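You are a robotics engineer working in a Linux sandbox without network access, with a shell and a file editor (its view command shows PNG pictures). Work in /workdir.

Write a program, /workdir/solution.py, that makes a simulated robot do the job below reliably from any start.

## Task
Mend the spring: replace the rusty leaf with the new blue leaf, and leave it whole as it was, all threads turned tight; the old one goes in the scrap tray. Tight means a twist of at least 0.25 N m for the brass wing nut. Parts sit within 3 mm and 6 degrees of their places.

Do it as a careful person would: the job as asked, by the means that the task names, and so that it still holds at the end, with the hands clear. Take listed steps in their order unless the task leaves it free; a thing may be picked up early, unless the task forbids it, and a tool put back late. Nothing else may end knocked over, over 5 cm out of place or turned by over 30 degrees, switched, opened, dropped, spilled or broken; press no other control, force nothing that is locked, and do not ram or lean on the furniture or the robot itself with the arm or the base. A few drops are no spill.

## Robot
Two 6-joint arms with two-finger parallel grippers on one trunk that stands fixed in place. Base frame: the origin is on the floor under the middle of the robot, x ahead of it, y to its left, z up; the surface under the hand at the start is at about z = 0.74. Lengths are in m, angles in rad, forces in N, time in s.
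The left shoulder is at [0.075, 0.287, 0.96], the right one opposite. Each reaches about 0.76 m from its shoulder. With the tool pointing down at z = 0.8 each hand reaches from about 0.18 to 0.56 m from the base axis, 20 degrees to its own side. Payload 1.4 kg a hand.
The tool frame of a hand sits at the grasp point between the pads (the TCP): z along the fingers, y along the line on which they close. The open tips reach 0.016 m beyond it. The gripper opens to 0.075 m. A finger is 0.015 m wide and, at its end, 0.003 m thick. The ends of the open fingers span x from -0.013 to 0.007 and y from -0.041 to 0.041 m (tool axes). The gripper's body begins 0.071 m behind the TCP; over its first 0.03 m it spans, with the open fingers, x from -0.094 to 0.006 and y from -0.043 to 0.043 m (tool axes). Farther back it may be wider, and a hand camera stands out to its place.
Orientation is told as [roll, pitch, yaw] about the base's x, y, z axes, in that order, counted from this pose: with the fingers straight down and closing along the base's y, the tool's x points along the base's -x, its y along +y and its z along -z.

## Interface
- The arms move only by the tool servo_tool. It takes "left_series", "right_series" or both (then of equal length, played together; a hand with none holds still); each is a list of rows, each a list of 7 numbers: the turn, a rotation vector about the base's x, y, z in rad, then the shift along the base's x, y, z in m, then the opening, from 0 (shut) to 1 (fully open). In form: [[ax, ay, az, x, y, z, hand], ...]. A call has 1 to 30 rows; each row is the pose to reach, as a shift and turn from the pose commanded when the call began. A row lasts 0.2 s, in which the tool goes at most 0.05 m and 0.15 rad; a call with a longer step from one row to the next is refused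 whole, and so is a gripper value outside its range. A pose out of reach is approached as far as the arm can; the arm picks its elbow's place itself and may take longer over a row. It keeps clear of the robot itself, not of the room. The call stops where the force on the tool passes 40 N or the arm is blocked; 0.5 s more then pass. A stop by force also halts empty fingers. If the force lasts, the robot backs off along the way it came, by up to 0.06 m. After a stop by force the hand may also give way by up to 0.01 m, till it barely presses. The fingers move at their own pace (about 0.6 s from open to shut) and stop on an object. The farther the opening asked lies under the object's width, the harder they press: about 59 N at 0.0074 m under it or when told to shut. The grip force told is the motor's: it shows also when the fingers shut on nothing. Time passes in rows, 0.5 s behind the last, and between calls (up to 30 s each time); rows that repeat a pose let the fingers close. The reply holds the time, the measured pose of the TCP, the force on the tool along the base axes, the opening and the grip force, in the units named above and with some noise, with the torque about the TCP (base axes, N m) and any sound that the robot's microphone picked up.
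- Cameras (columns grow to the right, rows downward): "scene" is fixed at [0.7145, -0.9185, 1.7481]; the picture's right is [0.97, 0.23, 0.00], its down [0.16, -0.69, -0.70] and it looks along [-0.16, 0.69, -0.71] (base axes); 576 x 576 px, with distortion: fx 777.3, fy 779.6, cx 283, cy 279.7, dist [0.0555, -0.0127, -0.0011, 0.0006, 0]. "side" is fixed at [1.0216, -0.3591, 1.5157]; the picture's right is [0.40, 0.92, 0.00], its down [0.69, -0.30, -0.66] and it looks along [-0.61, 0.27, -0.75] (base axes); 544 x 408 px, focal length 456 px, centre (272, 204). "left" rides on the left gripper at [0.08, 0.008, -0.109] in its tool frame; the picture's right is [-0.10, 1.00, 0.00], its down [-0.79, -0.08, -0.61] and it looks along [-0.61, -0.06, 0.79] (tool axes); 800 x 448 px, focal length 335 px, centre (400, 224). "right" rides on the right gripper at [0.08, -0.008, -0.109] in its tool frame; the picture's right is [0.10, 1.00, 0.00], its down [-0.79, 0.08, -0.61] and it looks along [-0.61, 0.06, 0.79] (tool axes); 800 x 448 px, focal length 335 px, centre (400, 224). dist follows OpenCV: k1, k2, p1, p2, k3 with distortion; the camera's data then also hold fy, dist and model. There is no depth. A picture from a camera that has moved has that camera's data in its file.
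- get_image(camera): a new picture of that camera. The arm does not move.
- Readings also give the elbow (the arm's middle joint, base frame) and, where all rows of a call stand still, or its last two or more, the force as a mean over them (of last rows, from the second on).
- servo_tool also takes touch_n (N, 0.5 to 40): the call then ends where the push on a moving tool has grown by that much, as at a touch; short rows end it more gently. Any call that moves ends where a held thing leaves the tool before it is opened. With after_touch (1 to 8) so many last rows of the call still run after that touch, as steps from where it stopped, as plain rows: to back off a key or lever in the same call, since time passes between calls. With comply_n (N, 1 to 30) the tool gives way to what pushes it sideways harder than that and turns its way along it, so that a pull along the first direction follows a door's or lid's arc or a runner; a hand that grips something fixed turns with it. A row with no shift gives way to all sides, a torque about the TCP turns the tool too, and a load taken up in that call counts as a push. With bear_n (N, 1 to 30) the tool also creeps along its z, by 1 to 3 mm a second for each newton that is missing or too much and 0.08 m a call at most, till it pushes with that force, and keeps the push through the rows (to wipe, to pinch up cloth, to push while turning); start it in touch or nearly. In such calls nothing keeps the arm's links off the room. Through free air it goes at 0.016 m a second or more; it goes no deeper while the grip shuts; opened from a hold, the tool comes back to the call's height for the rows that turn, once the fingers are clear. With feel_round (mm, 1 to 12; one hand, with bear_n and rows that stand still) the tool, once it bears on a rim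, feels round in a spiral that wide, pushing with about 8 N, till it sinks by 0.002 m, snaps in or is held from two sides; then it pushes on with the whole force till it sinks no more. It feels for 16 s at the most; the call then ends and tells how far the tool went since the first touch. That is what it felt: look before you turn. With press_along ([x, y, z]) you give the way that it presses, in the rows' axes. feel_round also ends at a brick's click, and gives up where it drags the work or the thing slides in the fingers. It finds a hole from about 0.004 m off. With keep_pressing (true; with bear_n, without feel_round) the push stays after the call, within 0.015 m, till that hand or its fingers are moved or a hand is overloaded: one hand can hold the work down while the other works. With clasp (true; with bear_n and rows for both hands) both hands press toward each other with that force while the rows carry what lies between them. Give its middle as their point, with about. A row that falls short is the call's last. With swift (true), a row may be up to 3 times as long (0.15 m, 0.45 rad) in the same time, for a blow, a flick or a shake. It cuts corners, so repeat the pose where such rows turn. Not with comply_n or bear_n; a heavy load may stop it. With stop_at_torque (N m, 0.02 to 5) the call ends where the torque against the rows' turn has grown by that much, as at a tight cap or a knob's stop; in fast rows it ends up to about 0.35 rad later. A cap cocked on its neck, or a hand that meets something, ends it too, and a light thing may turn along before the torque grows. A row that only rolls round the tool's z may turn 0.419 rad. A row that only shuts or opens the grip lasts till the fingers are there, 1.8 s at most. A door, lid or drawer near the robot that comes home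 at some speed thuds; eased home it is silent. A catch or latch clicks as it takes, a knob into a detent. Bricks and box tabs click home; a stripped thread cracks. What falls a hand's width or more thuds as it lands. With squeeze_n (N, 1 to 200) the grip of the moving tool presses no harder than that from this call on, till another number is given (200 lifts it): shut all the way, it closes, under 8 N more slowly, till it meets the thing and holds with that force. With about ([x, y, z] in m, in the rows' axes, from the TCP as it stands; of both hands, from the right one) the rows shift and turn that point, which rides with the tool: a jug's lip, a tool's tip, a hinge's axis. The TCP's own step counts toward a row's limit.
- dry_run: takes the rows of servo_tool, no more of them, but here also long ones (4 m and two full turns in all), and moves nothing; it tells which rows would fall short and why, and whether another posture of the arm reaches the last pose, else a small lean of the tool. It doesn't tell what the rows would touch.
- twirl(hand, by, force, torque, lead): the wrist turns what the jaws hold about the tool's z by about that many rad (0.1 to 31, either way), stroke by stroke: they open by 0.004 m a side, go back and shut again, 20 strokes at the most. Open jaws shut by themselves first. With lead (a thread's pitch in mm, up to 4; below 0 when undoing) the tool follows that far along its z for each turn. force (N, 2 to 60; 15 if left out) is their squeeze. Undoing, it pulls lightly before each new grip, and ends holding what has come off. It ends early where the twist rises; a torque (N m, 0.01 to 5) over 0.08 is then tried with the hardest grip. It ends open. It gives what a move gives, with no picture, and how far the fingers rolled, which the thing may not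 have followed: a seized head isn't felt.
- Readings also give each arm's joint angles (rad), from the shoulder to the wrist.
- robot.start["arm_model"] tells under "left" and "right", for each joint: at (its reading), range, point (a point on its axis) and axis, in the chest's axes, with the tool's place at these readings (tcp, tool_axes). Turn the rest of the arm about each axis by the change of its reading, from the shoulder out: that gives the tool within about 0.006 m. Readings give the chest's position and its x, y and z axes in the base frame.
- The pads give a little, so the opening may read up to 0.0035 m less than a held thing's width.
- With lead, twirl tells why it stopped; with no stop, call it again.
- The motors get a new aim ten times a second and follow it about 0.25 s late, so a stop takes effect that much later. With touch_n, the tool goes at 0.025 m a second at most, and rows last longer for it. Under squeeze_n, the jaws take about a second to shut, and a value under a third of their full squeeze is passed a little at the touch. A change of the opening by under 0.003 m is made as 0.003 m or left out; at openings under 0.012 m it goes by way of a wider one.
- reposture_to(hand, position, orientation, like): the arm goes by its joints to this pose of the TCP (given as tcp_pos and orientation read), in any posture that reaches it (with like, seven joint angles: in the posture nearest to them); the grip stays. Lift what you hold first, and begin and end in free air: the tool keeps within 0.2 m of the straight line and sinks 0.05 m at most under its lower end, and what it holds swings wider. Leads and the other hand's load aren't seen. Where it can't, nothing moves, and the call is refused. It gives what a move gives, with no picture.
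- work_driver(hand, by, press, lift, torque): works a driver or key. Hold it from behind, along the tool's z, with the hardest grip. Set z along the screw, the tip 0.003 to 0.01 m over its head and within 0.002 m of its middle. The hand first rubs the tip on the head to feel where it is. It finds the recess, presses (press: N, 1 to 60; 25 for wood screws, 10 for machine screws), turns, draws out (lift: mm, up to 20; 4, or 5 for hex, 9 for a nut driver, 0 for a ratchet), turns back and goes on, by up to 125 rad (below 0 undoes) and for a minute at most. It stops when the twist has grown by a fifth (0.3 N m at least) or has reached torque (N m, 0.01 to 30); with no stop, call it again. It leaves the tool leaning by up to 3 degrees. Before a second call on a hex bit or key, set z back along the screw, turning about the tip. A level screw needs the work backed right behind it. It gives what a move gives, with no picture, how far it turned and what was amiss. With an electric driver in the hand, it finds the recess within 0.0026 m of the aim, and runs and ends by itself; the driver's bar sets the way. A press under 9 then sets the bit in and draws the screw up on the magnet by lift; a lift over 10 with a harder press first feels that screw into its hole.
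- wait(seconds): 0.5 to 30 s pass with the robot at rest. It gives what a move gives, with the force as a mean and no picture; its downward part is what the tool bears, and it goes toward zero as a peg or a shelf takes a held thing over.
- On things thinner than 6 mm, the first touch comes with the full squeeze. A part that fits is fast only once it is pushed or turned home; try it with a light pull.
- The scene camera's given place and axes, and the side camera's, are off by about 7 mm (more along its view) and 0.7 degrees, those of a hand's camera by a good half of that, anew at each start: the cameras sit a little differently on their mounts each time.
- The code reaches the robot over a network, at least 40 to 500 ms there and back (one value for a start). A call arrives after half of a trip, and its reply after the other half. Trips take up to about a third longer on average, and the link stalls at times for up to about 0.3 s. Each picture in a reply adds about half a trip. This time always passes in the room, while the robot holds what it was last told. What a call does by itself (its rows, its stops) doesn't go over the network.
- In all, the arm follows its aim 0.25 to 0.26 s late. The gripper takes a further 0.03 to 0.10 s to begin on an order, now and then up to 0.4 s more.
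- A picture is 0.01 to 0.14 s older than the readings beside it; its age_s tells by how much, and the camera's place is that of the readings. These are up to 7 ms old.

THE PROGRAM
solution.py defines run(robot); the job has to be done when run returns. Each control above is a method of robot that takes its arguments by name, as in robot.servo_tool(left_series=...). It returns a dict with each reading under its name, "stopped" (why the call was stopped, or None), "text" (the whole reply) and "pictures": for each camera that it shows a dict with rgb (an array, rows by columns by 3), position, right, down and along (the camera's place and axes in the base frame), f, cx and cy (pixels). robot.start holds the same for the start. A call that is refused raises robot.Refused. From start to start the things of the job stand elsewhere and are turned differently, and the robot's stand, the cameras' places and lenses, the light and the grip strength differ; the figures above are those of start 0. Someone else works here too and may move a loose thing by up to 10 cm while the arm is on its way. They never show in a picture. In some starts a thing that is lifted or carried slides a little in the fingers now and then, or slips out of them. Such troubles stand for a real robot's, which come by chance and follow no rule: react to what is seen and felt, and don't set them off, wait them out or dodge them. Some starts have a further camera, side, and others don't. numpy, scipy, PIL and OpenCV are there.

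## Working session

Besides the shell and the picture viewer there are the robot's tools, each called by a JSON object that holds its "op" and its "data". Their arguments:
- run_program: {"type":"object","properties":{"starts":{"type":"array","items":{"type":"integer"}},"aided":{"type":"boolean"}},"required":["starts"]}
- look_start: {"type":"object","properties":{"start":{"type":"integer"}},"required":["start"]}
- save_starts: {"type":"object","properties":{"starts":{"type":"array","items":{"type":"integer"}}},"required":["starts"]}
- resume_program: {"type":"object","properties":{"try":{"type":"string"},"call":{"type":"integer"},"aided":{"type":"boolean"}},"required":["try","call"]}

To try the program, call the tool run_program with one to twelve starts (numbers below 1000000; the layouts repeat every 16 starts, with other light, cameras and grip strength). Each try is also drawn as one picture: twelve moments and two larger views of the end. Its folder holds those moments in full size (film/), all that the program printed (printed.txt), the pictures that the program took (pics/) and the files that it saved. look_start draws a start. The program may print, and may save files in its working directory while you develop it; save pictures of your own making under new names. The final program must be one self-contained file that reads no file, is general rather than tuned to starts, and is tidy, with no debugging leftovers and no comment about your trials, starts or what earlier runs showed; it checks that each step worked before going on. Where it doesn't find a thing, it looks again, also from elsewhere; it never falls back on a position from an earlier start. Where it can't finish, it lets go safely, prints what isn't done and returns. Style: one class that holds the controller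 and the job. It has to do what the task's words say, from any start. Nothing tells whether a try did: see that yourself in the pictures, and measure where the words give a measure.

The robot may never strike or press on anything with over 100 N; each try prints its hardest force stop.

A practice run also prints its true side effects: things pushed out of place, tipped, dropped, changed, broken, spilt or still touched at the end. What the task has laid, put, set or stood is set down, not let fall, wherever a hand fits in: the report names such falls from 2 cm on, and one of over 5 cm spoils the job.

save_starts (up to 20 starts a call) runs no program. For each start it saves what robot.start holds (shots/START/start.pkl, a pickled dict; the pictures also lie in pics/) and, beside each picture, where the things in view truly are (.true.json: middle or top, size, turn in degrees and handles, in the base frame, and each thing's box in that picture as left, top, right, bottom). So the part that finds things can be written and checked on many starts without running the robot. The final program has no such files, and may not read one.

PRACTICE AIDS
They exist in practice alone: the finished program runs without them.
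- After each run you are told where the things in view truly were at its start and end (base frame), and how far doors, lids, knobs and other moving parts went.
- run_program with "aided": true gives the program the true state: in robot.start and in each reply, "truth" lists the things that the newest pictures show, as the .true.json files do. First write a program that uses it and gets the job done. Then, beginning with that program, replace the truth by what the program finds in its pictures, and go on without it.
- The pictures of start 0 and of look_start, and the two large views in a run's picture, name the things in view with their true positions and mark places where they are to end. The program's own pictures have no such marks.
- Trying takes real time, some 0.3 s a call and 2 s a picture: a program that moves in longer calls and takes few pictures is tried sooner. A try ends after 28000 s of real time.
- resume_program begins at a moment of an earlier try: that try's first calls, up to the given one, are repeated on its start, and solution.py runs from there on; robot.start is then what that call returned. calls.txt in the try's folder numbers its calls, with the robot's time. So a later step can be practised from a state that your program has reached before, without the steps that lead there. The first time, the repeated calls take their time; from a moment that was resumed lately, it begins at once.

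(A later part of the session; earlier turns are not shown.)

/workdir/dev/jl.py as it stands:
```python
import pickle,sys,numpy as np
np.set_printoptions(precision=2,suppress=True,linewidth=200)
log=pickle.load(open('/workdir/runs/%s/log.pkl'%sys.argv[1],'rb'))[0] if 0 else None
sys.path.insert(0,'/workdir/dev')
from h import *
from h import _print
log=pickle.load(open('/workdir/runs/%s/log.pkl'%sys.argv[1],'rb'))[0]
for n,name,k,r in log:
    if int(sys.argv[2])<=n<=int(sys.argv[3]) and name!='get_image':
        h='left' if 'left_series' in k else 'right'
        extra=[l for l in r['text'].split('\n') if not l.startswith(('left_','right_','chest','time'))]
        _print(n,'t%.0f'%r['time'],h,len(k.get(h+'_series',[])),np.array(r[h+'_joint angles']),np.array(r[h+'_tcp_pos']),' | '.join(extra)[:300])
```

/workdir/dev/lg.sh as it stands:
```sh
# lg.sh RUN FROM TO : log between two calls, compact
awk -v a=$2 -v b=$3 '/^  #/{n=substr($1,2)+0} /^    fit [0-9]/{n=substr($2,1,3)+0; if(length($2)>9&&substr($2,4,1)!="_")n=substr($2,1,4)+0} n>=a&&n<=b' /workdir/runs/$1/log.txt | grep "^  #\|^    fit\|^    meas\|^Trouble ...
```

{"op": "run_program", "data": {"starts": [304,308,309,310,312,314,317,318,307,311]}}

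```text
start 304: the program ran to its end; ended at 2110 s after 1015 calls; force stops 0; side effects: none; picture: runs/040_start304/film.png
truly, at the start (base frame, m): long black leaf middle [0.47, 0.046, 0.804], turned -45.0 degrees; blue leaf middle [0.281, 0.096, 0.749], turned -50.0 degrees; short black leaf middle [0.47, 0.046, 0.826], turned -45.0 degrees; red clip pin middle [0.389, 0.118, 0.824], turned -45.0 degrees; red clip pin middle [0.542, -0.035, 0.824], turned -45.0 degrees; brass wing nut middle [0.47, 0.046, 0.844], turned -45.0 degrees; rusty leaf middle [0.47, 0.046, 0.815], turned -45.0 degrees; scrap top [0.566, -0.24, 0.744], turned -45.0 degrees; scrap tray middle [0.566, -0.24, 0.752], turned -45.0 degrees
truly, at the end (base frame, m): long black leaf middle [0.47, 0.046, 0.804], turned -45.0 degrees; blue leaf middle [0.47, 0.045, 0.815], turned -45.0 degrees; short black leaf middle [0.47, 0.046, 0.826], turned -45.0 degrees; red clip pin middle [0.389, 0.118, 0.824], turned -157.0 degrees; red clip pin middle [0.541, -0.035, 0.824], turned -45.0 degrees; brass wing nut middle [0.47, 0.046, 0.844], turned 19.0 degrees; rusty leaf middle [0.564, -0.217, 0.753], turned -42.0 degrees; scrap top [0.566, -0.24, 0.744], turned -45.0 degrees; scrap tray middle [0.566, -0.24, 0.752], turned -45.0 degrees; leaflet middle [0.69, 0.267, 0.873], turned -39.0 degrees
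0:#13 1:#13 [#19 DROP left pin at [-101. -112.  124.]] [#20 dropped] 2:#25 3:#39 [#154 DROP nut at [-141.   93.   64.]] [#155 dropped] 4:#160 5:#180 [#222 the tray is not where it was] [#243 stopped in row 5 (right hand): the held thing left the tool; the commanded pose is now the] [#257 the tray is not where it was] [#280 the tray is not where it was] [#308 the tray is not where it was] [#311 stopped in row 10 (right hand): the held thing left the tool; the commanded pose is now th] [#338 stopped in row 9 (right hand): the held thing left the tool; the commanded pose is now the] [#356 the tray is not where it was] [#358 'NoneType' object is not subscriptable] [#360 'NoneType' object is not subscriptable] [#369 no hand can get at the rusty leaf] 6:#377 7:#411 8:#439 [#441 no hand can get at the nut] 9:#605 10:#692 [#873 the right pin doesn't go in] [#886 the right pin doesn't come down] [#897 the right pin doesn't come down] 11:#1014 12:#1015 t=2110 real=1663

start 308: the program ran to its end; ended at 1233 s after 572 calls; force stops 0; side effects: none; picture: runs/040_start308/film.png
truly, at the start (base frame, m): long black leaf middle [0.435, 0.223, 0.804], turned -45.0 degrees; blue leaf middle [0.305, 0.289, 0.749], turned -139.0 degrees; short black leaf middle [0.435, 0.223, 0.826], turned -45.0 degrees; red clip pin middle [0.354, 0.294, 0.824], turned -45.0 degrees; red clip pin middle [0.507, 0.142, 0.824], turned -45.0 degrees; brass wing nut middle [0.435, 0.223, 0.844], turned -45.0 degrees; rusty leaf middle [0.435, 0.223, 0.815], turned -45.0 degrees; scrap top [0.53, -0.064, 0.744], turned -45.0 degrees; scrap tray middle [0.53, -0.064, 0.752], turned -45.0 degrees
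truly, at the end (base frame, m): long black leaf middle [0.435, 0.223, 0.804], turned -45.0 degrees; blue leaf middle [0.435, 0.223, 0.815], turned 135.0 degrees; short black leaf middle [0.434, 0.223, 0.826], turned -45.0 degrees; red clip pin middle [0.354, 0.295, 0.824], turned -45.0 degrees; red clip pin middle [0.506, 0.142, 0.824], turned -45.0 degrees; brass wing nut middle [0.435, 0.223, 0.844], turned 52.0 degrees; rusty leaf middle [0.517, -0.052, 0.753], turned -45.0 degrees; scrap top [0.53, -0.064, 0.744], turned -45.0 degrees; leaflet middle [0.662, 0.426, 0.873], turned -35.0 degrees
0:#13 1:#28 [#33 DROP left pin at [-108. -105.   82.]] [#34 dropped] [#39 the left pin is not where it was] 2:#43 [#48 DROP right pin at [107. -93.  81.]] [#49 dropped] [#54 the right pin is not where it was] 3:#58 [#139 DROP nut at [ -2.  -1. 101.]] [#140 dropped] 4:#180 5:#194 6:#211 7:#257 8:#299 9:#434 10:#494 11:#571 12:#572 t=1233 real=1058

start 309: the program ran to its end; ended at 1110 s after 529 calls; force stops 0; side effects: none; picture: runs/040_start309/film.png
truly, at the start (base frame, m): long black leaf middle [0.399, 0.117, 0.804], turned -45.0 degrees; blue leaf middle [0.277, 0.191, 0.749], turned 37.0 degrees; short black leaf middle [0.399, 0.117, 0.826], turned -45.0 degrees; red clip pin middle [0.318, 0.189, 0.824], turned -45.0 degrees; red clip pin middle [0.471, 0.036, 0.824], turned -45.0 degrees; brass wing nut middle [0.399, 0.117, 0.844], turned -45.0 degrees; rusty leaf middle [0.399, 0.117, 0.815], turned -45.0 degrees; scrap top [0.426, -0.066, 0.744], turned 144.0 degrees; scrap tray middle [0.426, -0.066, 0.752], turned 144.0 degrees; leaflet middle [0.524, 0.386, 0.873], turned -43.0 degrees
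truly, at the end (base frame, m): long black leaf middle [0.399, 0.117, 0.804], turned -45.0 degrees; blue leaf middle [0.399, 0.117, 0.815], turned 135.0 degrees; short black leaf middle [0.399, 0.116, 0.826], turned -45.0 degrees; red clip pin middle [0.318, 0.187, 0.824], turned 135.0 degrees; red clip pin middle [0.471, 0.036, 0.824], turned -45.0 degrees; brass wing nut middle [0.399, 0.117, 0.844], turned 29.0 degrees; rusty leaf middle [0.414, -0.059, 0.753], turned -40.0 degrees; scrap top [0.426, -0.066, 0.744], turned 144.0 degrees; leaflet middle [0.524, 0.386, 0.873], turned -43.0 degrees; scrap tray middle [0.426, -0.066, 0.752], turned 144.0 degrees
0:#13 [#22 DROP blue leaf at [-137.  -29.   22.]] [#23 dropped] 1:#42 [#48 DROP left pin at [-108. -101.   82.]] [#49 dropped] [#52 no hand can get at the left pin] 2:#56 3:#72 [#166 DROP nut at [ -2.  -1. 104.]] [#167 dropped] 4:#191 5:#207 6:#225 7:#252 8:#294 9:#418 10:#484 11:#528 12:#529 t=1110 real=980

start 310: the program ran to its end; ended at 1235 s after 578 calls; force stops 0; side effects: none; picture: runs/040_start310/film.png
truly, at the start (base frame, m): long black leaf middle [0.47, 0.046, 0.804], turned -45.0 degrees; blue leaf middle [0.255, 0.145, 0.749], turned -39.0 degrees; short black leaf middle [0.47, 0.046, 0.826], turned -45.0 degrees; red clip pin middle [0.389, 0.118, 0.824], turned -45.0 degrees; red clip pin middle [0.542, -0.035, 0.824], turned -45.0 degrees; brass wing nut middle [0.47, 0.046, 0.844], turned -45.0 degrees; rusty leaf middle [0.47, 0.046, 0.815], turned -45.0 degrees; scrap top [0.566, -0.24, 0.744], turned -45.0 degrees; scrap tray middle [0.566, -0.24, 0.752], turned -45.0 degrees
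truly, at the end (base frame, m): long black leaf middle [0.47, 0.046, 0.804], turned -45.0 degrees; blue leaf middle [0.47, 0.047, 0.815], turned -45.0 degrees; short black leaf middle [0.471, 0.046, 0.826], turned -45.0 degrees; red clip pin middle [0.389, 0.118, 0.824], turned -45.0 degrees; red clip pin middle [0.542, -0.035, 0.824], turned -45.0 degrees; brass wing nut middle [0.47, 0.046, 0.844], turned 30.0 degrees; rusty leaf middle [0.553, -0.23, 0.753], turned 139.0 degrees; scrap top [0.566, -0.24, 0.744], turned -45.0 degrees; scrap tray middle [0.566, -0.24, 0.752], turned -45.0 degrees
0:#13 1:#28 2:#44 [#51 DROP right pin at [ 106. -102.   79.]] [#52 dropped] [#57 the right pin is not where it was] 3:#61 [#159 DROP nut at [  0.  -3. 102.]] [#160 dropped] [#172 the nut is not well between the fingers] [#195 DROP nut at [-152.  159.  111.]] [#196 dropped] 4:#201 5:#217 6:#255 7:#291 8:#316 9:#463 10:#507 [#507 no hand can get at the right pin] [#512 no hand can get at the right pin] 11:#577 12:#578 t=1235 real=1094

start 312: the program ran to its end; ended at 1110 s after 457 calls; force stops 0; side effects: none; picture: runs/040_start312/film.png
truly, at the start (base frame, m): long black leaf middle [0.399, 0.188, 0.804], turned -45.0 degrees; blue leaf middle [0.348, 0.264, 0.749], turned -133.0 degrees; short black leaf middle [0.399, 0.188, 0.826], turned -45.0 degrees; red clip pin middle [0.318, 0.259, 0.824], turned -45.0 degrees; red clip pin middle [0.471, 0.107, 0.824], turned -45.0 degrees; brass wing nut middle [0.399, 0.188, 0.844], turned -45.0 degrees; rusty leaf middle [0.399, 0.188, 0.815], turned -45.0 degrees; scrap top [0.495, -0.099, 0.744], turned -45.0 degrees; scrap tray middle [0.495, -0.099, 0.752], turned -45.0 degrees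; leaflet middle [0.651, 0.403, 0.873], turned -46.0 degrees
truly, at the end (base frame, m): long black leaf middle [0.399, 0.188, 0.804], turned -45.0 degrees; blue leaf middle [0.36, 0.138, 0.749], turned 133.0 degrees; short black leaf middle [0.295, 0.141, 0.746], turned -48.0 degrees; red clip pin middle [0.23, 0.106, 0.747], turned -180.0 degrees; red clip pin middle [0.363, 0.036, 0.747], turned -60.0 degrees; brass wing nut middle [0.484, 0.27, 0.752], turned -29.0 degrees; rusty leaf middle [0.484, -0.089, 0.753], turned -45.0 degrees; scrap top [0.495, -0.099, 0.744], turned -45.0 degrees; leaflet middle [0.651, 0.403, 0.873], turned -46.0 degrees; scrap tray middle [0.495, -0.099, 0.752], turned -45.0 degrees
0:#13 1:#29 2:#46 3:#61 4:#178 5:#193 [#198 DROP rusty leaf at [-0. -1. 93.]] [#199 dropped] 6:#225 [#236 DROP blue leaf at [  5. -31. 127.]] [#237 dropped] [#247 the blue leaf is not where it was] [#274 the blue leaf is not well between the fingers] [#303 something is in the left hand's way] [#313 the blue leaf is not well between the fingers] [#331 something is in the left hand's way] [#343 the blue leaf is not well between the fingers] [#374 the blue leaf doesn't stay in its place] [#395 something is in the left hand's way] [#408 something is in the left hand's way] [#428 something is in the left hand's way] [#454 the blue leaf doesn't stay in its place] t=1110 real=1037

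start 314: the program ran to its end; ended at 662 s after 269 calls; force stops 0; side effects: none; picture: runs/040_start314/film.png
truly, at the start (base frame, m): long black leaf middle [0.47, 0.046, 0.804], turned -45.0 degrees; blue leaf middle [0.259, 0.111, 0.749], turned -38.0 degrees; short black leaf middle [0.47, 0.046, 0.826], turned -45.0 degrees; red clip pin middle [0.389, 0.118, 0.824], turned -45.0 degrees; red clip pin middle [0.542, -0.035, 0.824], turned -45.0 degrees; brass wing nut middle [0.47, 0.046, 0.844], turned -45.0 degrees; rusty leaf middle [0.47, 0.046, 0.815], turned -45.0 degrees; scrap top [0.566, -0.24, 0.744], turned -45.0 degrees; scrap tray middle [0.566, -0.24, 0.752], turned -45.0 degrees; leaflet middle [0.594, 0.259, 0.873], turned -45.0 degrees
truly, at the end (base frame, m): long black leaf middle [0.47, 0.046, 0.804], turned -45.0 degrees; blue leaf middle [0.271, 0.068, 0.749], turned -58.0 degrees; short black leaf middle [0.47, 0.046, 0.826], turned -45.0 degrees; red clip pin middle [0.404, -0.091, 0.747], turned -132.0 degrees; red clip pin middle [0.499, -0.289, 0.747], turned -120.0 degrees; brass wing nut middle [0.681, -0.101, 0.75], turned 130.0 degrees; rusty leaf middle [0.47, 0.046, 0.815], turned -45.0 degrees; scrap top [0.566, -0.24, 0.744], turned -45.0 degrees; leaflet middle [0.594, 0.259, 0.873], turned -45.0 degrees; scrap tray middle [0.566, -0.24, 0.752], turned -45.0 degrees
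0:#13 1:#26 2:#44 3:#59 [#193 something is in the left hand's way] [#202 something is in the left hand's way] [#206 something is in the left hand's way] [#211 something is in the left hand's way] [#217 something is in the left hand's way] [#222 something is in the left hand's way] [#228 something is in the left hand's way] [#235 something is in the left hand's way] [#239 something is in the left hand's way] [#248 something is in the left hand's way] [#258 something is in the left hand's way] [#267 something is in the left hand's way] t=662 real=602

start 317: the program ran to its end; ended at 1388 s after 630 calls; force stops 0; side effects: none; picture: runs/040_start317/film.png
truly, at the start (base frame, m): long black leaf middle [0.47, 0.046, 0.804], turned -45.0 degrees; blue leaf middle [0.24, 0.139, 0.749], turned -52.0 degrees; short black leaf middle [0.47, 0.046, 0.826], turned -45.0 degrees; red clip pin middle [0.389, 0.118, 0.824], turned -45.0 degrees; red clip pin middle [0.542, -0.035, 0.824], turned -45.0 degrees; brass wing nut middle [0.47, 0.046, 0.844], turned -45.0 degrees; rusty leaf middle [0.47, 0.046, 0.815], turned -45.0 degrees; scrap top [0.566, -0.24, 0.744], turned -45.0 degrees; scrap tray middle [0.566, -0.24, 0.752], turned -45.0 degrees; leaflet middle [0.565, 0.268, 0.873], turned -25.0 degrees
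truly, at the end (base frame, m): long black leaf middle [0.47, 0.046, 0.804], turned -45.0 degrees; blue leaf middle [0.47, 0.047, 0.815], turned -45.0 degrees; short black leaf middle [0.47, 0.047, 0.826], turned -45.0 degrees; red clip pin middle [0.389, 0.118, 0.824], turned -120.0 degrees; red clip pin middle [0.542, -0.035, 0.824], turned -44.0 degrees; brass wing nut middle [0.47, 0.046, 0.844], turned 25.0 degrees; rusty leaf middle [0.549, -0.226, 0.753], turned -41.0 degrees; scrap top [0.566, -0.24, 0.744], turned -45.0 degrees; leaflet middle [0.565, 0.268, 0.873], turned -25.0 degrees; scrap tray middle [0.566, -0.24, 0.752], turned -45.0 degrees
0:#13 1:#29 2:#45 3:#61 4:#202 5:#220 [#261 DROP rusty leaf at [ -24. -215.   35.]] [#262 dropped] 6:#289 7:#323 8:#363 9:#508 [#517 DROP left pin at [ -32. -143.   55.]] [#518 dropped] [#531 DROP left pin at [ -81. -130.   77.]] [#532 dropped] 10:#590 11:#629 12:#630 t=1388 real=1120

start 318: the program ran to its end; ended at 1195 s after 598 calls; force stops 0; side effects: none; picture: runs/040_start318/film.png
truly, at the start (base frame, m): long black leaf middle [0.435, 0.081, 0.804], turned -45.0 degrees; blue leaf middle [0.255, 0.15, 0.749], turned -65.0 degrees; short black leaf middle [0.435, 0.081, 0.826], turned -45.0 degrees; red clip pin middle [0.354, 0.153, 0.824], turned -45.0 degrees; red clip pin middle [0.507, 0.0, 0.824], turned -45.0 degrees; brass wing nut middle [0.435, 0.081, 0.844], turned -45.0 degrees; rusty leaf middle [0.435, 0.081, 0.815], turned -45.0 degrees; scrap top [0.53, -0.205, 0.744], turned -45.0 degrees; scrap tray middle [0.53, -0.205, 0.752], turned -45.0 degrees; leaflet middle [0.602, 0.306, 0.873], turned -51.0 degrees
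truly, at the end (base frame, m): long black leaf middle [0.435, 0.081, 0.804], turned -45.0 degrees; blue leaf middle [0.435, 0.082, 0.815], turned -45.0 degrees; short black leaf middle [0.435, 0.081, 0.826], turned -45.0 degrees; red clip pin middle [0.354, 0.153, 0.824], turned -45.0 degrees; red clip pin middle [0.506, 0.0, 0.824], turned -44.0 degrees; brass wing nut middle [0.435, 0.081, 0.844], turned -77.0 degrees; rusty leaf middle [0.514, -0.194, 0.753], turned 139.0 degrees; scrap top [0.53, -0.205, 0.744], turned -45.0 degrees; leaflet middle [0.602, 0.306, 0.873], turned -51.0 degrees; scrap tray middle [0.53, -0.205, 0.752], turned -45.0 degrees
0:#13 1:#13 2:#28 [#33 DROP right pin at [109. -99.  78.]] [#34 dropped] [#39 the right pin is not where it was] 3:#43 [#145 DROP nut at [ -3.  -2. 103.]] [#146 dropped] 4:#171 [#177 DROP short leaf at [ -8.  79. 132.]] [#178 dropped] [#185 the short leaf is not where it was] 5:#189 [#209 no hand can get at the rusty leaf] [#213 no hand can get at the rusty leaf] 6:#237 7:#302 8:#358 9:#511 10:#550 11:#597 12:#598 t=1195 real=1044

start 307: the program ran to its end; ended at 2982 s after 1837 calls; force stops 0; side effects: none; picture: runs/040_start307/film.png
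truly, at the start (base frame, m): long black leaf middle [0.47, 0.258, 0.804], turned -45.0 degrees; blue leaf middle [0.209, 0.439, 0.749], turned -51.0 degrees; short black leaf middle [0.47, 0.258, 0.826], turned -45.0 degrees; red clip pin middle [0.389, 0.33, 0.824], turned -45.0 degrees; red clip pin middle [0.542, 0.177, 0.824], turned -45.0 degrees; brass wing nut middle [0.47, 0.258, 0.844], turned -45.0 degrees; rusty leaf middle [0.47, 0.258, 0.815], turned -45.0 degrees; scrap top [0.566, -0.028, 0.744], turned -45.0 degrees; scrap tray middle [0.566, -0.028, 0.752], turned -45.0 degrees; leaflet middle [0.561, 0.487, 0.873], turned -66.0 degrees
truly, at the end (base frame, m): long black leaf middle [0.47, 0.258, 0.804], turned -45.0 degrees; blue leaf middle [0.47, 0.258, 0.815], turned -45.0 degrees; short black leaf middle [0.339, 0.256, 0.746], turned -46.0 degrees; red clip pin middle [0.289, 0.213, 0.747], turned -165.0 degrees; red clip pin middle [0.461, 0.134, 0.747], turned -60.0 degrees; brass wing nut middle [0.337, 0.253, 0.764], turned 119.0 degrees; rusty leaf middle [0.558, -0.023, 0.753], turned -39.0 degrees; scrap top [0.566, -0.028, 0.744], turned -45.0 degrees; leaflet middle [0.561, 0.487, 0.873], turned -66.0 degrees
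0:#13 1:#13 2:#27 3:#42 [#157 DROP nut at [ -3.  -3. 111.]] [#158 dropped] [#164 the nut is not where it was] 4:#167 5:#182 [#189 DROP rusty leaf at [ -2.  -1. 114.]] [#190 dropped] [#203 DROP rusty leaf at [ 258. -137.   56.]] [#204 dropped] 6:#210 7:#244 [#402 the short leaf doesn't go in] [#524 the short leaf is not where it was in the hand] [#681 the short leaf doesn't go in] [#860 the short leaf doesn't go in] [#1014 the short leaf doesn't go in] [#1155 the short leaf is not where it was in the hand] [#1197 the short leaf is not where it was in the hand] [#1224 the short leaf is not where it was in the hand] [#1381 the short leaf doesn't go in] [#1537 the short leaf doesn't go in] [#1681 the short leaf doesn't go in] [#1823 the short leaf doesn't go in] t=2982 real=3064

start 311: the program ran to its end; ended at 1157 s after 504 calls; force stops 0; side effects: none; picture: runs/040_start311/film.png
truly, at the start (base frame, m): long black leaf middle [0.435, 0.152, 0.804], turned -45.0 degrees; blue leaf middle [0.343, 0.187, 0.749], turned -132.0 degrees; short black leaf middle [0.435, 0.152, 0.826], turned -45.0 degrees; red clip pin middle [0.354, 0.224, 0.824], turned -45.0 degrees; red clip pin middle [0.507, 0.071, 0.824], turned -45.0 degrees; brass wing nut middle [0.435, 0.152, 0.844], turned -45.0 degrees; rusty leaf middle [0.435, 0.152, 0.815], turned -45.0 degrees; scrap top [0.53, -0.134, 0.744], turned -45.0 degrees; scrap tray middle [0.53, -0.134, 0.752], turned -45.0 degrees; leaflet middle [0.614, 0.338, 0.873], turned -46.0 degrees
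truly, at the end (base frame, m): long black leaf middle [0.435, 0.152, 0.804], turned -45.0 degrees; blue leaf middle [0.436, 0.152, 0.815], turned -45.0 degrees; short black leaf middle [0.434, 0.152, 0.826], turned -45.0 degrees; red clip pin middle [0.354, 0.224, 0.824], turned -45.0 degrees; red clip pin middle [0.506, 0.071, 0.824], turned -45.0 degrees; brass wing nut middle [0.435, 0.152, 0.844], turned 38.0 degrees; rusty leaf middle [0.518, -0.126, 0.753], turned -45.0 degrees; scrap top [0.53, -0.134, 0.744], turned -45.0 degrees; leaflet middle [0.614, 0.338, 0.873], turned -46.0 degrees; scrap tray middle [0.53, -0.134, 0.752], turned -45.0 degrees
0:#13 1:#27 2:#41 3:#56 [#148 DROP nut at [ -1.  -2. 103.]] [#149 dropped] [#161 DROP nut at [ -1.  -1. 104.]] [#162 dropped] 4:#187 [#192 DROP short leaf at [  0.  -0. 125.]] [#193 dropped] 5:#214 6:#231 7:#257 [#265 stopped in row 5 (left hand): the held thing left the tool; the commanded pose is now the ] 8:#297 9:#427 10:#460 11:#503 12:#504 t=1157 real=1025
```

```bash
cd /workdir; sh dev/lg.sh 040_start314 176 206 150 | grep -v "fit.*stand" | head -60; python3 dev/jl.py 040_start314 184 196 | cut -c1-260
```

```text
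#176 l -> (0 -2 145) off [0.3 -0.7 -22.3] F [-7 -2 -7] w 19.8 
#177 l -> (0 -2 120) off [0.7 -1.8 1.5] F [5 1 0] w 19.8 
#178 open left 62 -> 61.7 f 0
#180 l -> (-0 2 145) off [1.6 -0.5 0.2] F [6 1 2] w 61.7 
fit 181 nut n 135 s0.97 a0.85 [0.3 0.3 0.2 | -0.02 1.48 -1.49]
meas nut 0.82 (0.4 -0.2 100.5 | -0.0 1.5 -78.6) 
#182 l -> (-0 3 121) off [-0.2 -0.2 -2.6] F [5 2 0] w 61.7 
#183 l -> (-0 3 121) off [-1.5 -0.4 -2.1] F [-0 0 -1] w 61.7 
#184 l -> (-0 3 121) off [1.6 -0.3 2.2] F [5 2 0] w 61.7 
#185 l -> (-0 3 121) off [-0.1 0.6 -0.2] F [2 2 1] w 61.7 
#186 open left 0 -> 19.8 f 54
#187 l -> (0 -2 123) off [0.2 -1.4 -1.6] F [-11 -3 -1] w 19.8 
#188 l -> (0 -2 146) off [1.1 0.9 -5.4] F [ 1 -1 0] w 19.8 
#189 l -> (1 -1 171) off [47.8 15.8 6.2] F [ 2 -0 -0] w 19.8 
#190 l -> (1 -1 171) off [48.4 15.6 1.0] F [ 4 2 -2] w 19.8 
#191 l -> (1 -1 171) off [43.4 14.5 5.8] F [5 2 1] w 19.8 
#192 l -> (1 -1 171) off [49.3 15.7 1.6] F [ 4 1 -1] w 19.8 
#193 l -> (1 -1 171) off [43.5 14.9 -3.4] F [ 7 2 -0] w 19.8 
Trouble: something is in the left hand's way
#195 open left 62 -> 62.4 f 0
=== step 4 take off the nut
#197 l -> (-0 2 203) off [47.8 16.0 4.8] F [ 4 2 -1] w 62.4 
#198 l -> (-0 2 203) off [34.6 12.2 12.9] F [-1 0 -1] w 62.4 
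#199 l -> (-0 2 203) off [61.6 20.8 7.0] F [4 1 2] w 62.4 
#200 l -> (-0 2 203) off [35.4 13.1 6.8] F [3 2 0] w 62.4 
#201 l -> (-0 2 203) off [60.8 19.6 1.4] F [-0 0 0] w 62.4 
#202 l -> (-0 2 203) off [37.3 14.0 11.6] F [-8 -3 -1] w 62.4 
Trouble: something is in the left hand's way
=== step 4 take off the nut
#204 l -> (-0 2 203) off [41.9 14.1 -0.4] F [ 6 3 -1] w 62.4 
#205 l -> (-0 2 203) off [65.3 22.3 22.3] F [-1 -0 -0] w 62.4 
#206 l -> (-0 2 203) off [38.2 12.4 4.3] F [-8 -3 -2] w 62.4 
Trouble: something is in the left hand's way
=== step 4 take off the nut
184 t482 left 4 [ 0.51  1.01  0.    0.78  1.41  1.25 -1.61] [0.48 0.05 0.86] left joints allow a turn about the tool's z of: [0.349, -0.349]
185 t483 left 4 [ 0.51  1.01  0.    0.79  1.41  1.25 -1.61] [0.48 0.06 0.86] left joints allow a turn about the tool's z of: [0.349, -0.349]
186 t485 left 1 [ 0.51  1.    0.    0.79  1.41  1.25 -1.61] [0.48 0.06 0.86] left joints allow a turn about the tool's z of: [0.349, -0.349]
187 t491 left 28 [0.53 1.01 0.   0.77 1.43 1.77 1.57] [0.47 0.05 0.86] left joints allow a turn about the tool's z of: [0.349, -0.349]
188 t494 left 8 [0.53 1.04 0.   0.65 1.52 1.78 1.57] [0.47 0.05 0.88] left joints allow a turn about the tool's z of: [0.0, -0.349]
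189 t496 left 8 [0.52 1.15 0.   0.3  1.55 1.78 1.56] [0.52 0.03 0.91] left joints allow a turn about the tool's z of: [0.0, -0.349]
190 t500 left 12 [0.52 1.16 0.   0.3  1.56 1.78 1.56] [0.51 0.03 0.91] left joints allow a turn about the tool's z of: [0.0, -0.349]
191 t503 left 12 [0.52 1.1  0.   0.41 1.5  1.78 1.56] [0.51 0.03 0.91] left joints allow a turn about the tool's z of: [0.0, -0.349]
192 t506 left 11 [0.52 1.16 0.   0.31 1.55 1.78 1.56] [0.51 0.03 0.91] left joints allow a turn about the tool's z of: [0.0, -0.349]
193 t509 left 12 [0.52 1.14 0.   0.36 1.53 1.78 1.56] [0.51 0.03 0.9 ] left joints allow a turn about the tool's z of: [0.0, -0.349]
194 t511 right 0 [-0.22 -0.1   0.    1.81  1.31  1.58 -0.3 ] [ 0.28 -0.37  1.  ] 
195 t512 left 1 [0.52 1.13 0.   0.31 1.54 1.78 1.56] [0.52 0.03 0.92] left joints allow a turn about the tool's z of: [0.0, -0.349] | heard: thud
196 t519 left 30 [ 0.51  0.86  0.    0.75  1.44  1.24 -1.59] [0.48 0.05 0.94] left joints allow a turn about the tool's z of: [0.349, -0.175]
```

```bash
cd /workdir && sh dev/lg.sh 040_start307 157 183 150 | grep -v "^fit\|meas nut 0.00" | head -50; sh dev/lg.sh 040_start307 244 262 150 | grep -v "fit.*stand" | head -30; R=runs/040_start307; ls $R/ov_1[6-8]* $R/ov_2[45]*
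```

```text
#157 DROP nut (-2.5 -2.7 110.6 | 1.1 0.2 129.7)
#158 l -> (1 -1 147) off [-1.4 -1.0 -5.6] F [-2 -1 -0] w 27.0 dropped 
Trouble: dropped
#160 open left 62 -> 61.9 f 0
#161 l -> (0 -2 179) off [-1.3 -1.2 -1.5] F [ 1 0 -1] w 61.9 
=== step 4 take off the nut
#163 l -> (-1 1 167) off [-1.3 0.2 -1.4] F [4 4 1] w 61.9 
Trouble: the nut is not where it was
=== step 4 take off the nut
#166 l -> (-13 -48 184) off [0.4 0.1 0.4] F [3 2 0] w 61.9 
meas nut 0.58 (14.8 96.8 10.3 | 90.0 -20.0 29.9) 
=== step 5 take off the short leaf
#168 l -> (-0 0 127) off [0.5 0.3 1.9] F [ 0 -1 1] w 52.8 
meas short leaf 0.76 (-0.3 0.1 92.1 | -0.4 -0.2 0.0) 
#170 l -> (-1 0 103) off [0.2 0.6 0.5] F [ 0 -0 1] w 52.8 
#171 open left 0 -> 35.0 f 58
#172 l -> (-1 0 138) off [-2.2 -1.8 -3.8] F [-0 -1 -7] w 35.0 
#173 l -> (-42 -96 47) off [-0.3 -0.8 -0.1] F [-0 -1 -2] w 35.0 
meas short leaf 0.69 (-42.2 -96.6 35.7 | -0.1 0.7 0.5) in hand (1.7 -0.0 10.0 | 179.9 -10.3 179.9)
#175 l -> (-42 -96 40) off [-0.3 0.4 0.2] F [-1 -1 -3] w 35.0 
#176 l -> (-42 -96 34) off [0.5 0.4 -0.3] F [-0 0 -2] w 35.0 
#177 l -> (-42 -96 28) off [-1.7 -0.8 -0.2] F [ 0 -0 -4] w 35.0 
#178 l -> (-42 -96 24) off [-1.0 -1.0 -1.1] F [-3 -1 -2] w 35.0 
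#179 l -> (-42 -96 19) off [-1.5 -0.6 2.9] F [-2 -1 4] w 35.0 
#180 open left 53 -> 52.8 f 0
#181 l -> (-42 -96 56) off [0.1 -0.6 -0.1] F [-0 1 -2] w 52.8 
meas short leaf 0.60 (-57.7 -96.9 11.1 | 0.0 -0.0 -0.3) 
meas short leaf 0.58 (-61.2 -96.8 11.1 | -0.0 -0.0 -0.3) 
=== step 6 put the rusty leaf in the tray
#183 l -> (-8 0 118) off [-1.7 1.1 0.6] F [ 0 -0 1] w 52.8 
meas short leaf 0.59 (0.9 -0.4 112.8 | 0.6 -1.3 0.1) in hand (1.5 -0.2 8.9 | -180.0 -11.2 -179.5)
meas short leaf 0.61 (-0.6 -0.5 116.6 | -0.4 0.3 -0.1) in hand (3.7 -0.2 9.2 | 179.5 -11.9 -179.5)
meas short leaf 0.62 (0.4 -0.5 112.4 | -0.7 -0.7 0.1) in hand (4.0 -0.2 8.7 | 178.9 -11.1 -179.6)
meas short leaf 0.56 (1.8 -0.2 120.1 | 0.0 -2.7 0.4) in hand (2.9 0.3 5.4 | 179.3 -8.6 180.0)
meas short leaf 0.62 (-1.0 0.5 114.4 | -0.7 1.0 -0.1) in hand (4.3 0.1 6.4 | 178.5 -9.8 -179.8)
meas short leaf 0.58 (1.7 -0.3 118.6 | 0.3 -0.1 0.0) in hand (2.3 0.1 6.4 | 178.8 -9.8 -179.8)
meas short leaf 0.62 (1.1 0.2 114.5 | 0.1 -0.2 0.1) in hand (2.7 0.1 6.6 | 178.7 -9.9 -179.8)
meas short leaf 0.62 (0.2 -0.6 117.6 | -0.0 0.4 0.1) in hand (1.9 -0.0 7.2 | 179.0 -10.0 -179.8)
meas short leaf 0.63 (0.1 -0.6 114.2 | -0.5 -0.6 0.0) in hand (1.8 0.1 7.0 | 178.4 -9.6 -179.9)
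meas short leaf 0.63 (1.0 -0.2 119.1 | 0.1 0.5 0.1) in hand (1.6 -0.0 7.4 | 178.4 -10.0 -179.8)
meas short leaf 0.64 (1.0 -1.8 114.2 | -0.3 -0.4 0.0) in hand (1.5 0.0 7.2 | 178.0 -9.7 -179.8)
meas short leaf 0.66 (-0.4 -0.0 117.9 | -0.1 0.2 0.2) in hand (1.6 -0.0 7.6 | 178.0 -10.0 -179.8)
meas short leaf 0.66 (1.2 0.4 113.8 | -0.2 -0.5 -0.1) in hand (1.7 -0.0 7.5 | 177.7 -9.6 -179.8)
meas short leaf 0.63 (0.0 -0.8 117.6 | 0.1 -0.1 0.2) in hand (1.7 0.0 7.1 | 177.9 -9.3 -179.9)
meas short leaf 0.61 (0.6 1.1 113.5 | -0.0 0.3 -0.0) in hand (1.8 -0.0 7.6 | 177.5 -10.0 -179.7)
Trouble: the short leaf doesn't go in
meas short leaf 0.57 (-74.2 -96.1 11.2 | -0.0 0.3 -0.2) 
=== step 8 put on the short leaf
meas short leaf 0.57 (-75.3 -96.1 11.2 | -0.0 0.1 -0.2) 
meas short leaf 0.58 (-70.4 -95.7 11.5 | -0.0 0.4 0.0) 
fit 244 blue leaf n 295 s0.99 a0.87 [1.4 -0.4 0.6 | 0.07 0.43 0.17]
meas blue leaf 0.86 (1.4 -0.4 84.6 | 0.1 0.4 0.1) 
=== step 8 put on the short leaf
#245 l -> (-62 -97 89) off [0.4 -0.9 -0.4] F [-1 0 2] w 52.8 
fit 246 short leaf n 235 s0.90 a0.72 [-0.1 -0.4 -0.1 | 0.01 -0.02 -0.12]
meas short leaf 0.65 (-61.2 -97.3 11.1 | 0.0 -0.0 -0.5) 
#247 l -> (-62 -97 43) off [-0.2 -0.1 -0.2] F [-0 1 2] w 52.8 
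fit 248 short leaf n 284 s0.82 a0.66 [-0.7 -0.7 -0.2 | 0.02 -0.09 -0.04]
meas short leaf 0.54 (-61.9 -98.0 11.0 | 0.0 -0.1 -0.5) 
#249 l -> (-62 -98 19) off [0.2 0.2 0.2] F [-1 0 1] w 52.8 
#250 open left 0 -> 34.6 f 58
#251 l -> (-61 -97 54) off [-3.1 -0.7 -1.6] F [-1 1 -6] w 34.6 
#252 l -> (1 -55 137) off [-2.0 -0.8 -0.3] F [-2 -2 -4] w 34.6 
fit 253 short leaf n 267 s0.78 a0.51 [0.0 -0.2 -0.2 | 0.68 0.02 -0.09]
meas short leaf 0.40 (-3.0 -57.2 129.0 | 0.7 0.6 -0.2) in hand (2.3 -0.2 7.8 | -179.3 -10.1 -179.9)
#254 l -> (1 0 127) off [-2.1 -0.3 0.0] F [-3 -4 -4] w 34.6 
fit 255 short leaf n 265 s0.81 a0.52 [0.2 -0.2 -0.3 | 0.14 -0.14 -0.04]
meas short leaf 0.42 (-1.7 -0.4 119.0 | -0.1 0.3 0.2) in hand (2.1 -0.2 7.9 | -179.9 -9.9 -180.0)
#256 l -> (1 0 123) off [-0.1 -0.5 -0.2] F [ 0 -0 -2] w 34.6 
#257 l -> (1 0 121) off [0.1 -0.3 0.4] F [ 1 1 -4] w 34.6 
#258 l -> (1 0 120) off [-0.1 0.2 1.4] F [ 4 3 -2] w 34.6 
#259 l -> (1 1 120) off [-0.1 -0.3 1.2] F [-0 -1 -0] w 34.6 
#260 l -> (1 -0 120) off [-0.0 0.1 1.6] F [-3 -0 -2] w 34.6 
#261 l -> (0 0 120) off [0.3 0.4 1.5] F [-2 -2 -2] w 34.6 
#262 l -> (1 1 120) off [-0.5 -0.1 1.4] F [-4 -2 -2] w 34.6 
runs/040_start307/ov_1607_left.jpg
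runs/040_start307/ov_1609_left.jpg
runs/040_start307/ov_1621_left.jpg
runs/040_start307/ov_1623_left.jpg
runs/040_start307/ov_1636_left.jpg
runs/040_start307/ov_1639_left.jpg
runs/040_start307/ov_164_left.jpg
runs/040_start307/ov_1651_left.jpg
runs/040_start307/ov_1653_left.jpg
runs/040_start307/ov_1666_left.jpg
runs/040_start307/ov_1668_left.jpg
runs/040_start307/ov_167_left.jpg
runs/040_start307/ov_1681_left.jpg
runs/040_start307/ov_1694_left.jpg
runs/040_start307/ov_1696_left.jpg
runs/040_start307/ov_1698_left.jpg
runs/040_start307/ov_169_left.jpg
runs/040_start307/ov_1704_left.jpg
runs/040_start307/ov_1706_left.jpg
runs/040_start307/ov_1718_left.jpg
runs/040_start307/ov_1720_left.jpg
runs/040_start307/ov_1732_left.jpg
runs/040_start307/ov_1734_left.jpg
runs/040_start307/ov_1748_left.jpg
runs/040_start307/ov_174_left.jpg
runs/040_start307/ov_1750_left.jpg
runs/040_start307/ov_1763_left.jpg
runs/040_start307/ov_1765_left.jpg
runs/040_start307/ov_1778_left.jpg
runs/040_start307/ov_1780_left.jpg
runs/040_start307/ov_1792_left.jpg
runs/040_start307/ov_1794_left.jpg
runs/040_start307/ov_1807_left.jpg
runs/040_start307/ov_1810_left.jpg
runs/040_start307/ov_1823_left.jpg
runs/040_start307/ov_182_left.jpg
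runs/040_start307/ov_1836_left.jpg
runs/040_start307/ov_184_left.jpg
runs/040_start307/ov_244_left.jpg
runs/040_start307/ov_246_left.jpg
runs/040_start307/ov_248_left.jpg
runs/040_start307/ov_253_left.jpg
runs/040_start307/ov_255_left.jpg
```

```bash
cd /workdir; wc -l src/*.py dev/*.py; cat solution.py; cat dev/drop.txt; cat dev/from.txt
```

```text
   264 src/a_geo.py
   270 src/b_vis.py
   164 src/c_kin.py
   626 src/d_ctl.py
   434 src/e_job.py
    13 dev/an1.py
    30 dev/an2.py
    14 dev/an3.py
    12 dev/an4.py
    12 dev/an5.py
    69 dev/ba.py
    24 dev/ba2.py
    38 dev/base.py
    15 dev/col0.py
     8 dev/col1.py
    15 dev/e1.py
    23 dev/e2.py
     6 dev/ed.py
    21 dev/edge.py
    33 dev/fit0.py
    22 dev/fr.py
    21 dev/fr2.py
   119 dev/geo.py
    31 dev/grip.py
    10 dev/grip1.py
    67 dev/grip2.py
    73 dev/h.py
    19 dev/hull.py
    14 dev/hull2.py
    18 dev/j.py
    12 dev/jl.py
    50 dev/k.py
    52 dev/kin.py
    20 dev/mont.py
     9 dev/o1.py
    16 dev/o2.py
    11 dev/o3.py
     9 dev/o4.py
     5 dev/o5.py
    14 dev/o6.py
    13 dev/o7.py
    20 dev/o8.py
    26 dev/off.py
    16 dev/p1.py
    16 dev/p2.py
    23 dev/p3.py
    12 dev/p4.py
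     8 dev/p5.py
    10 dev/slab.py
    20 dev/t1.py
    20 dev/t2.py
    12 dev/t3.py
    25 dev/tip.py
    25 dev/top.py
    21 dev/top2.py
    36 dev/x1.py
     5 dev/x10.py
    18 dev/x11.py
    18 dev/x12.py
    25 dev/x13.py
    19 dev/x14.py
    25 dev/x2.py
    18 dev/x3.py
    31 dev/x4.py
    31 dev/x5.py
    21 dev/x6.py
    14 dev/x7.py
    12 dev/x8.py
    11 dev/x9.py
    13 dev/zoom.py
  3247 total
import sys
sys.path.insert(0,'/workdir/dev')
from k import run
0.15 3
/workdir/runs/033_start219/cp_9.pkl 9 10
```

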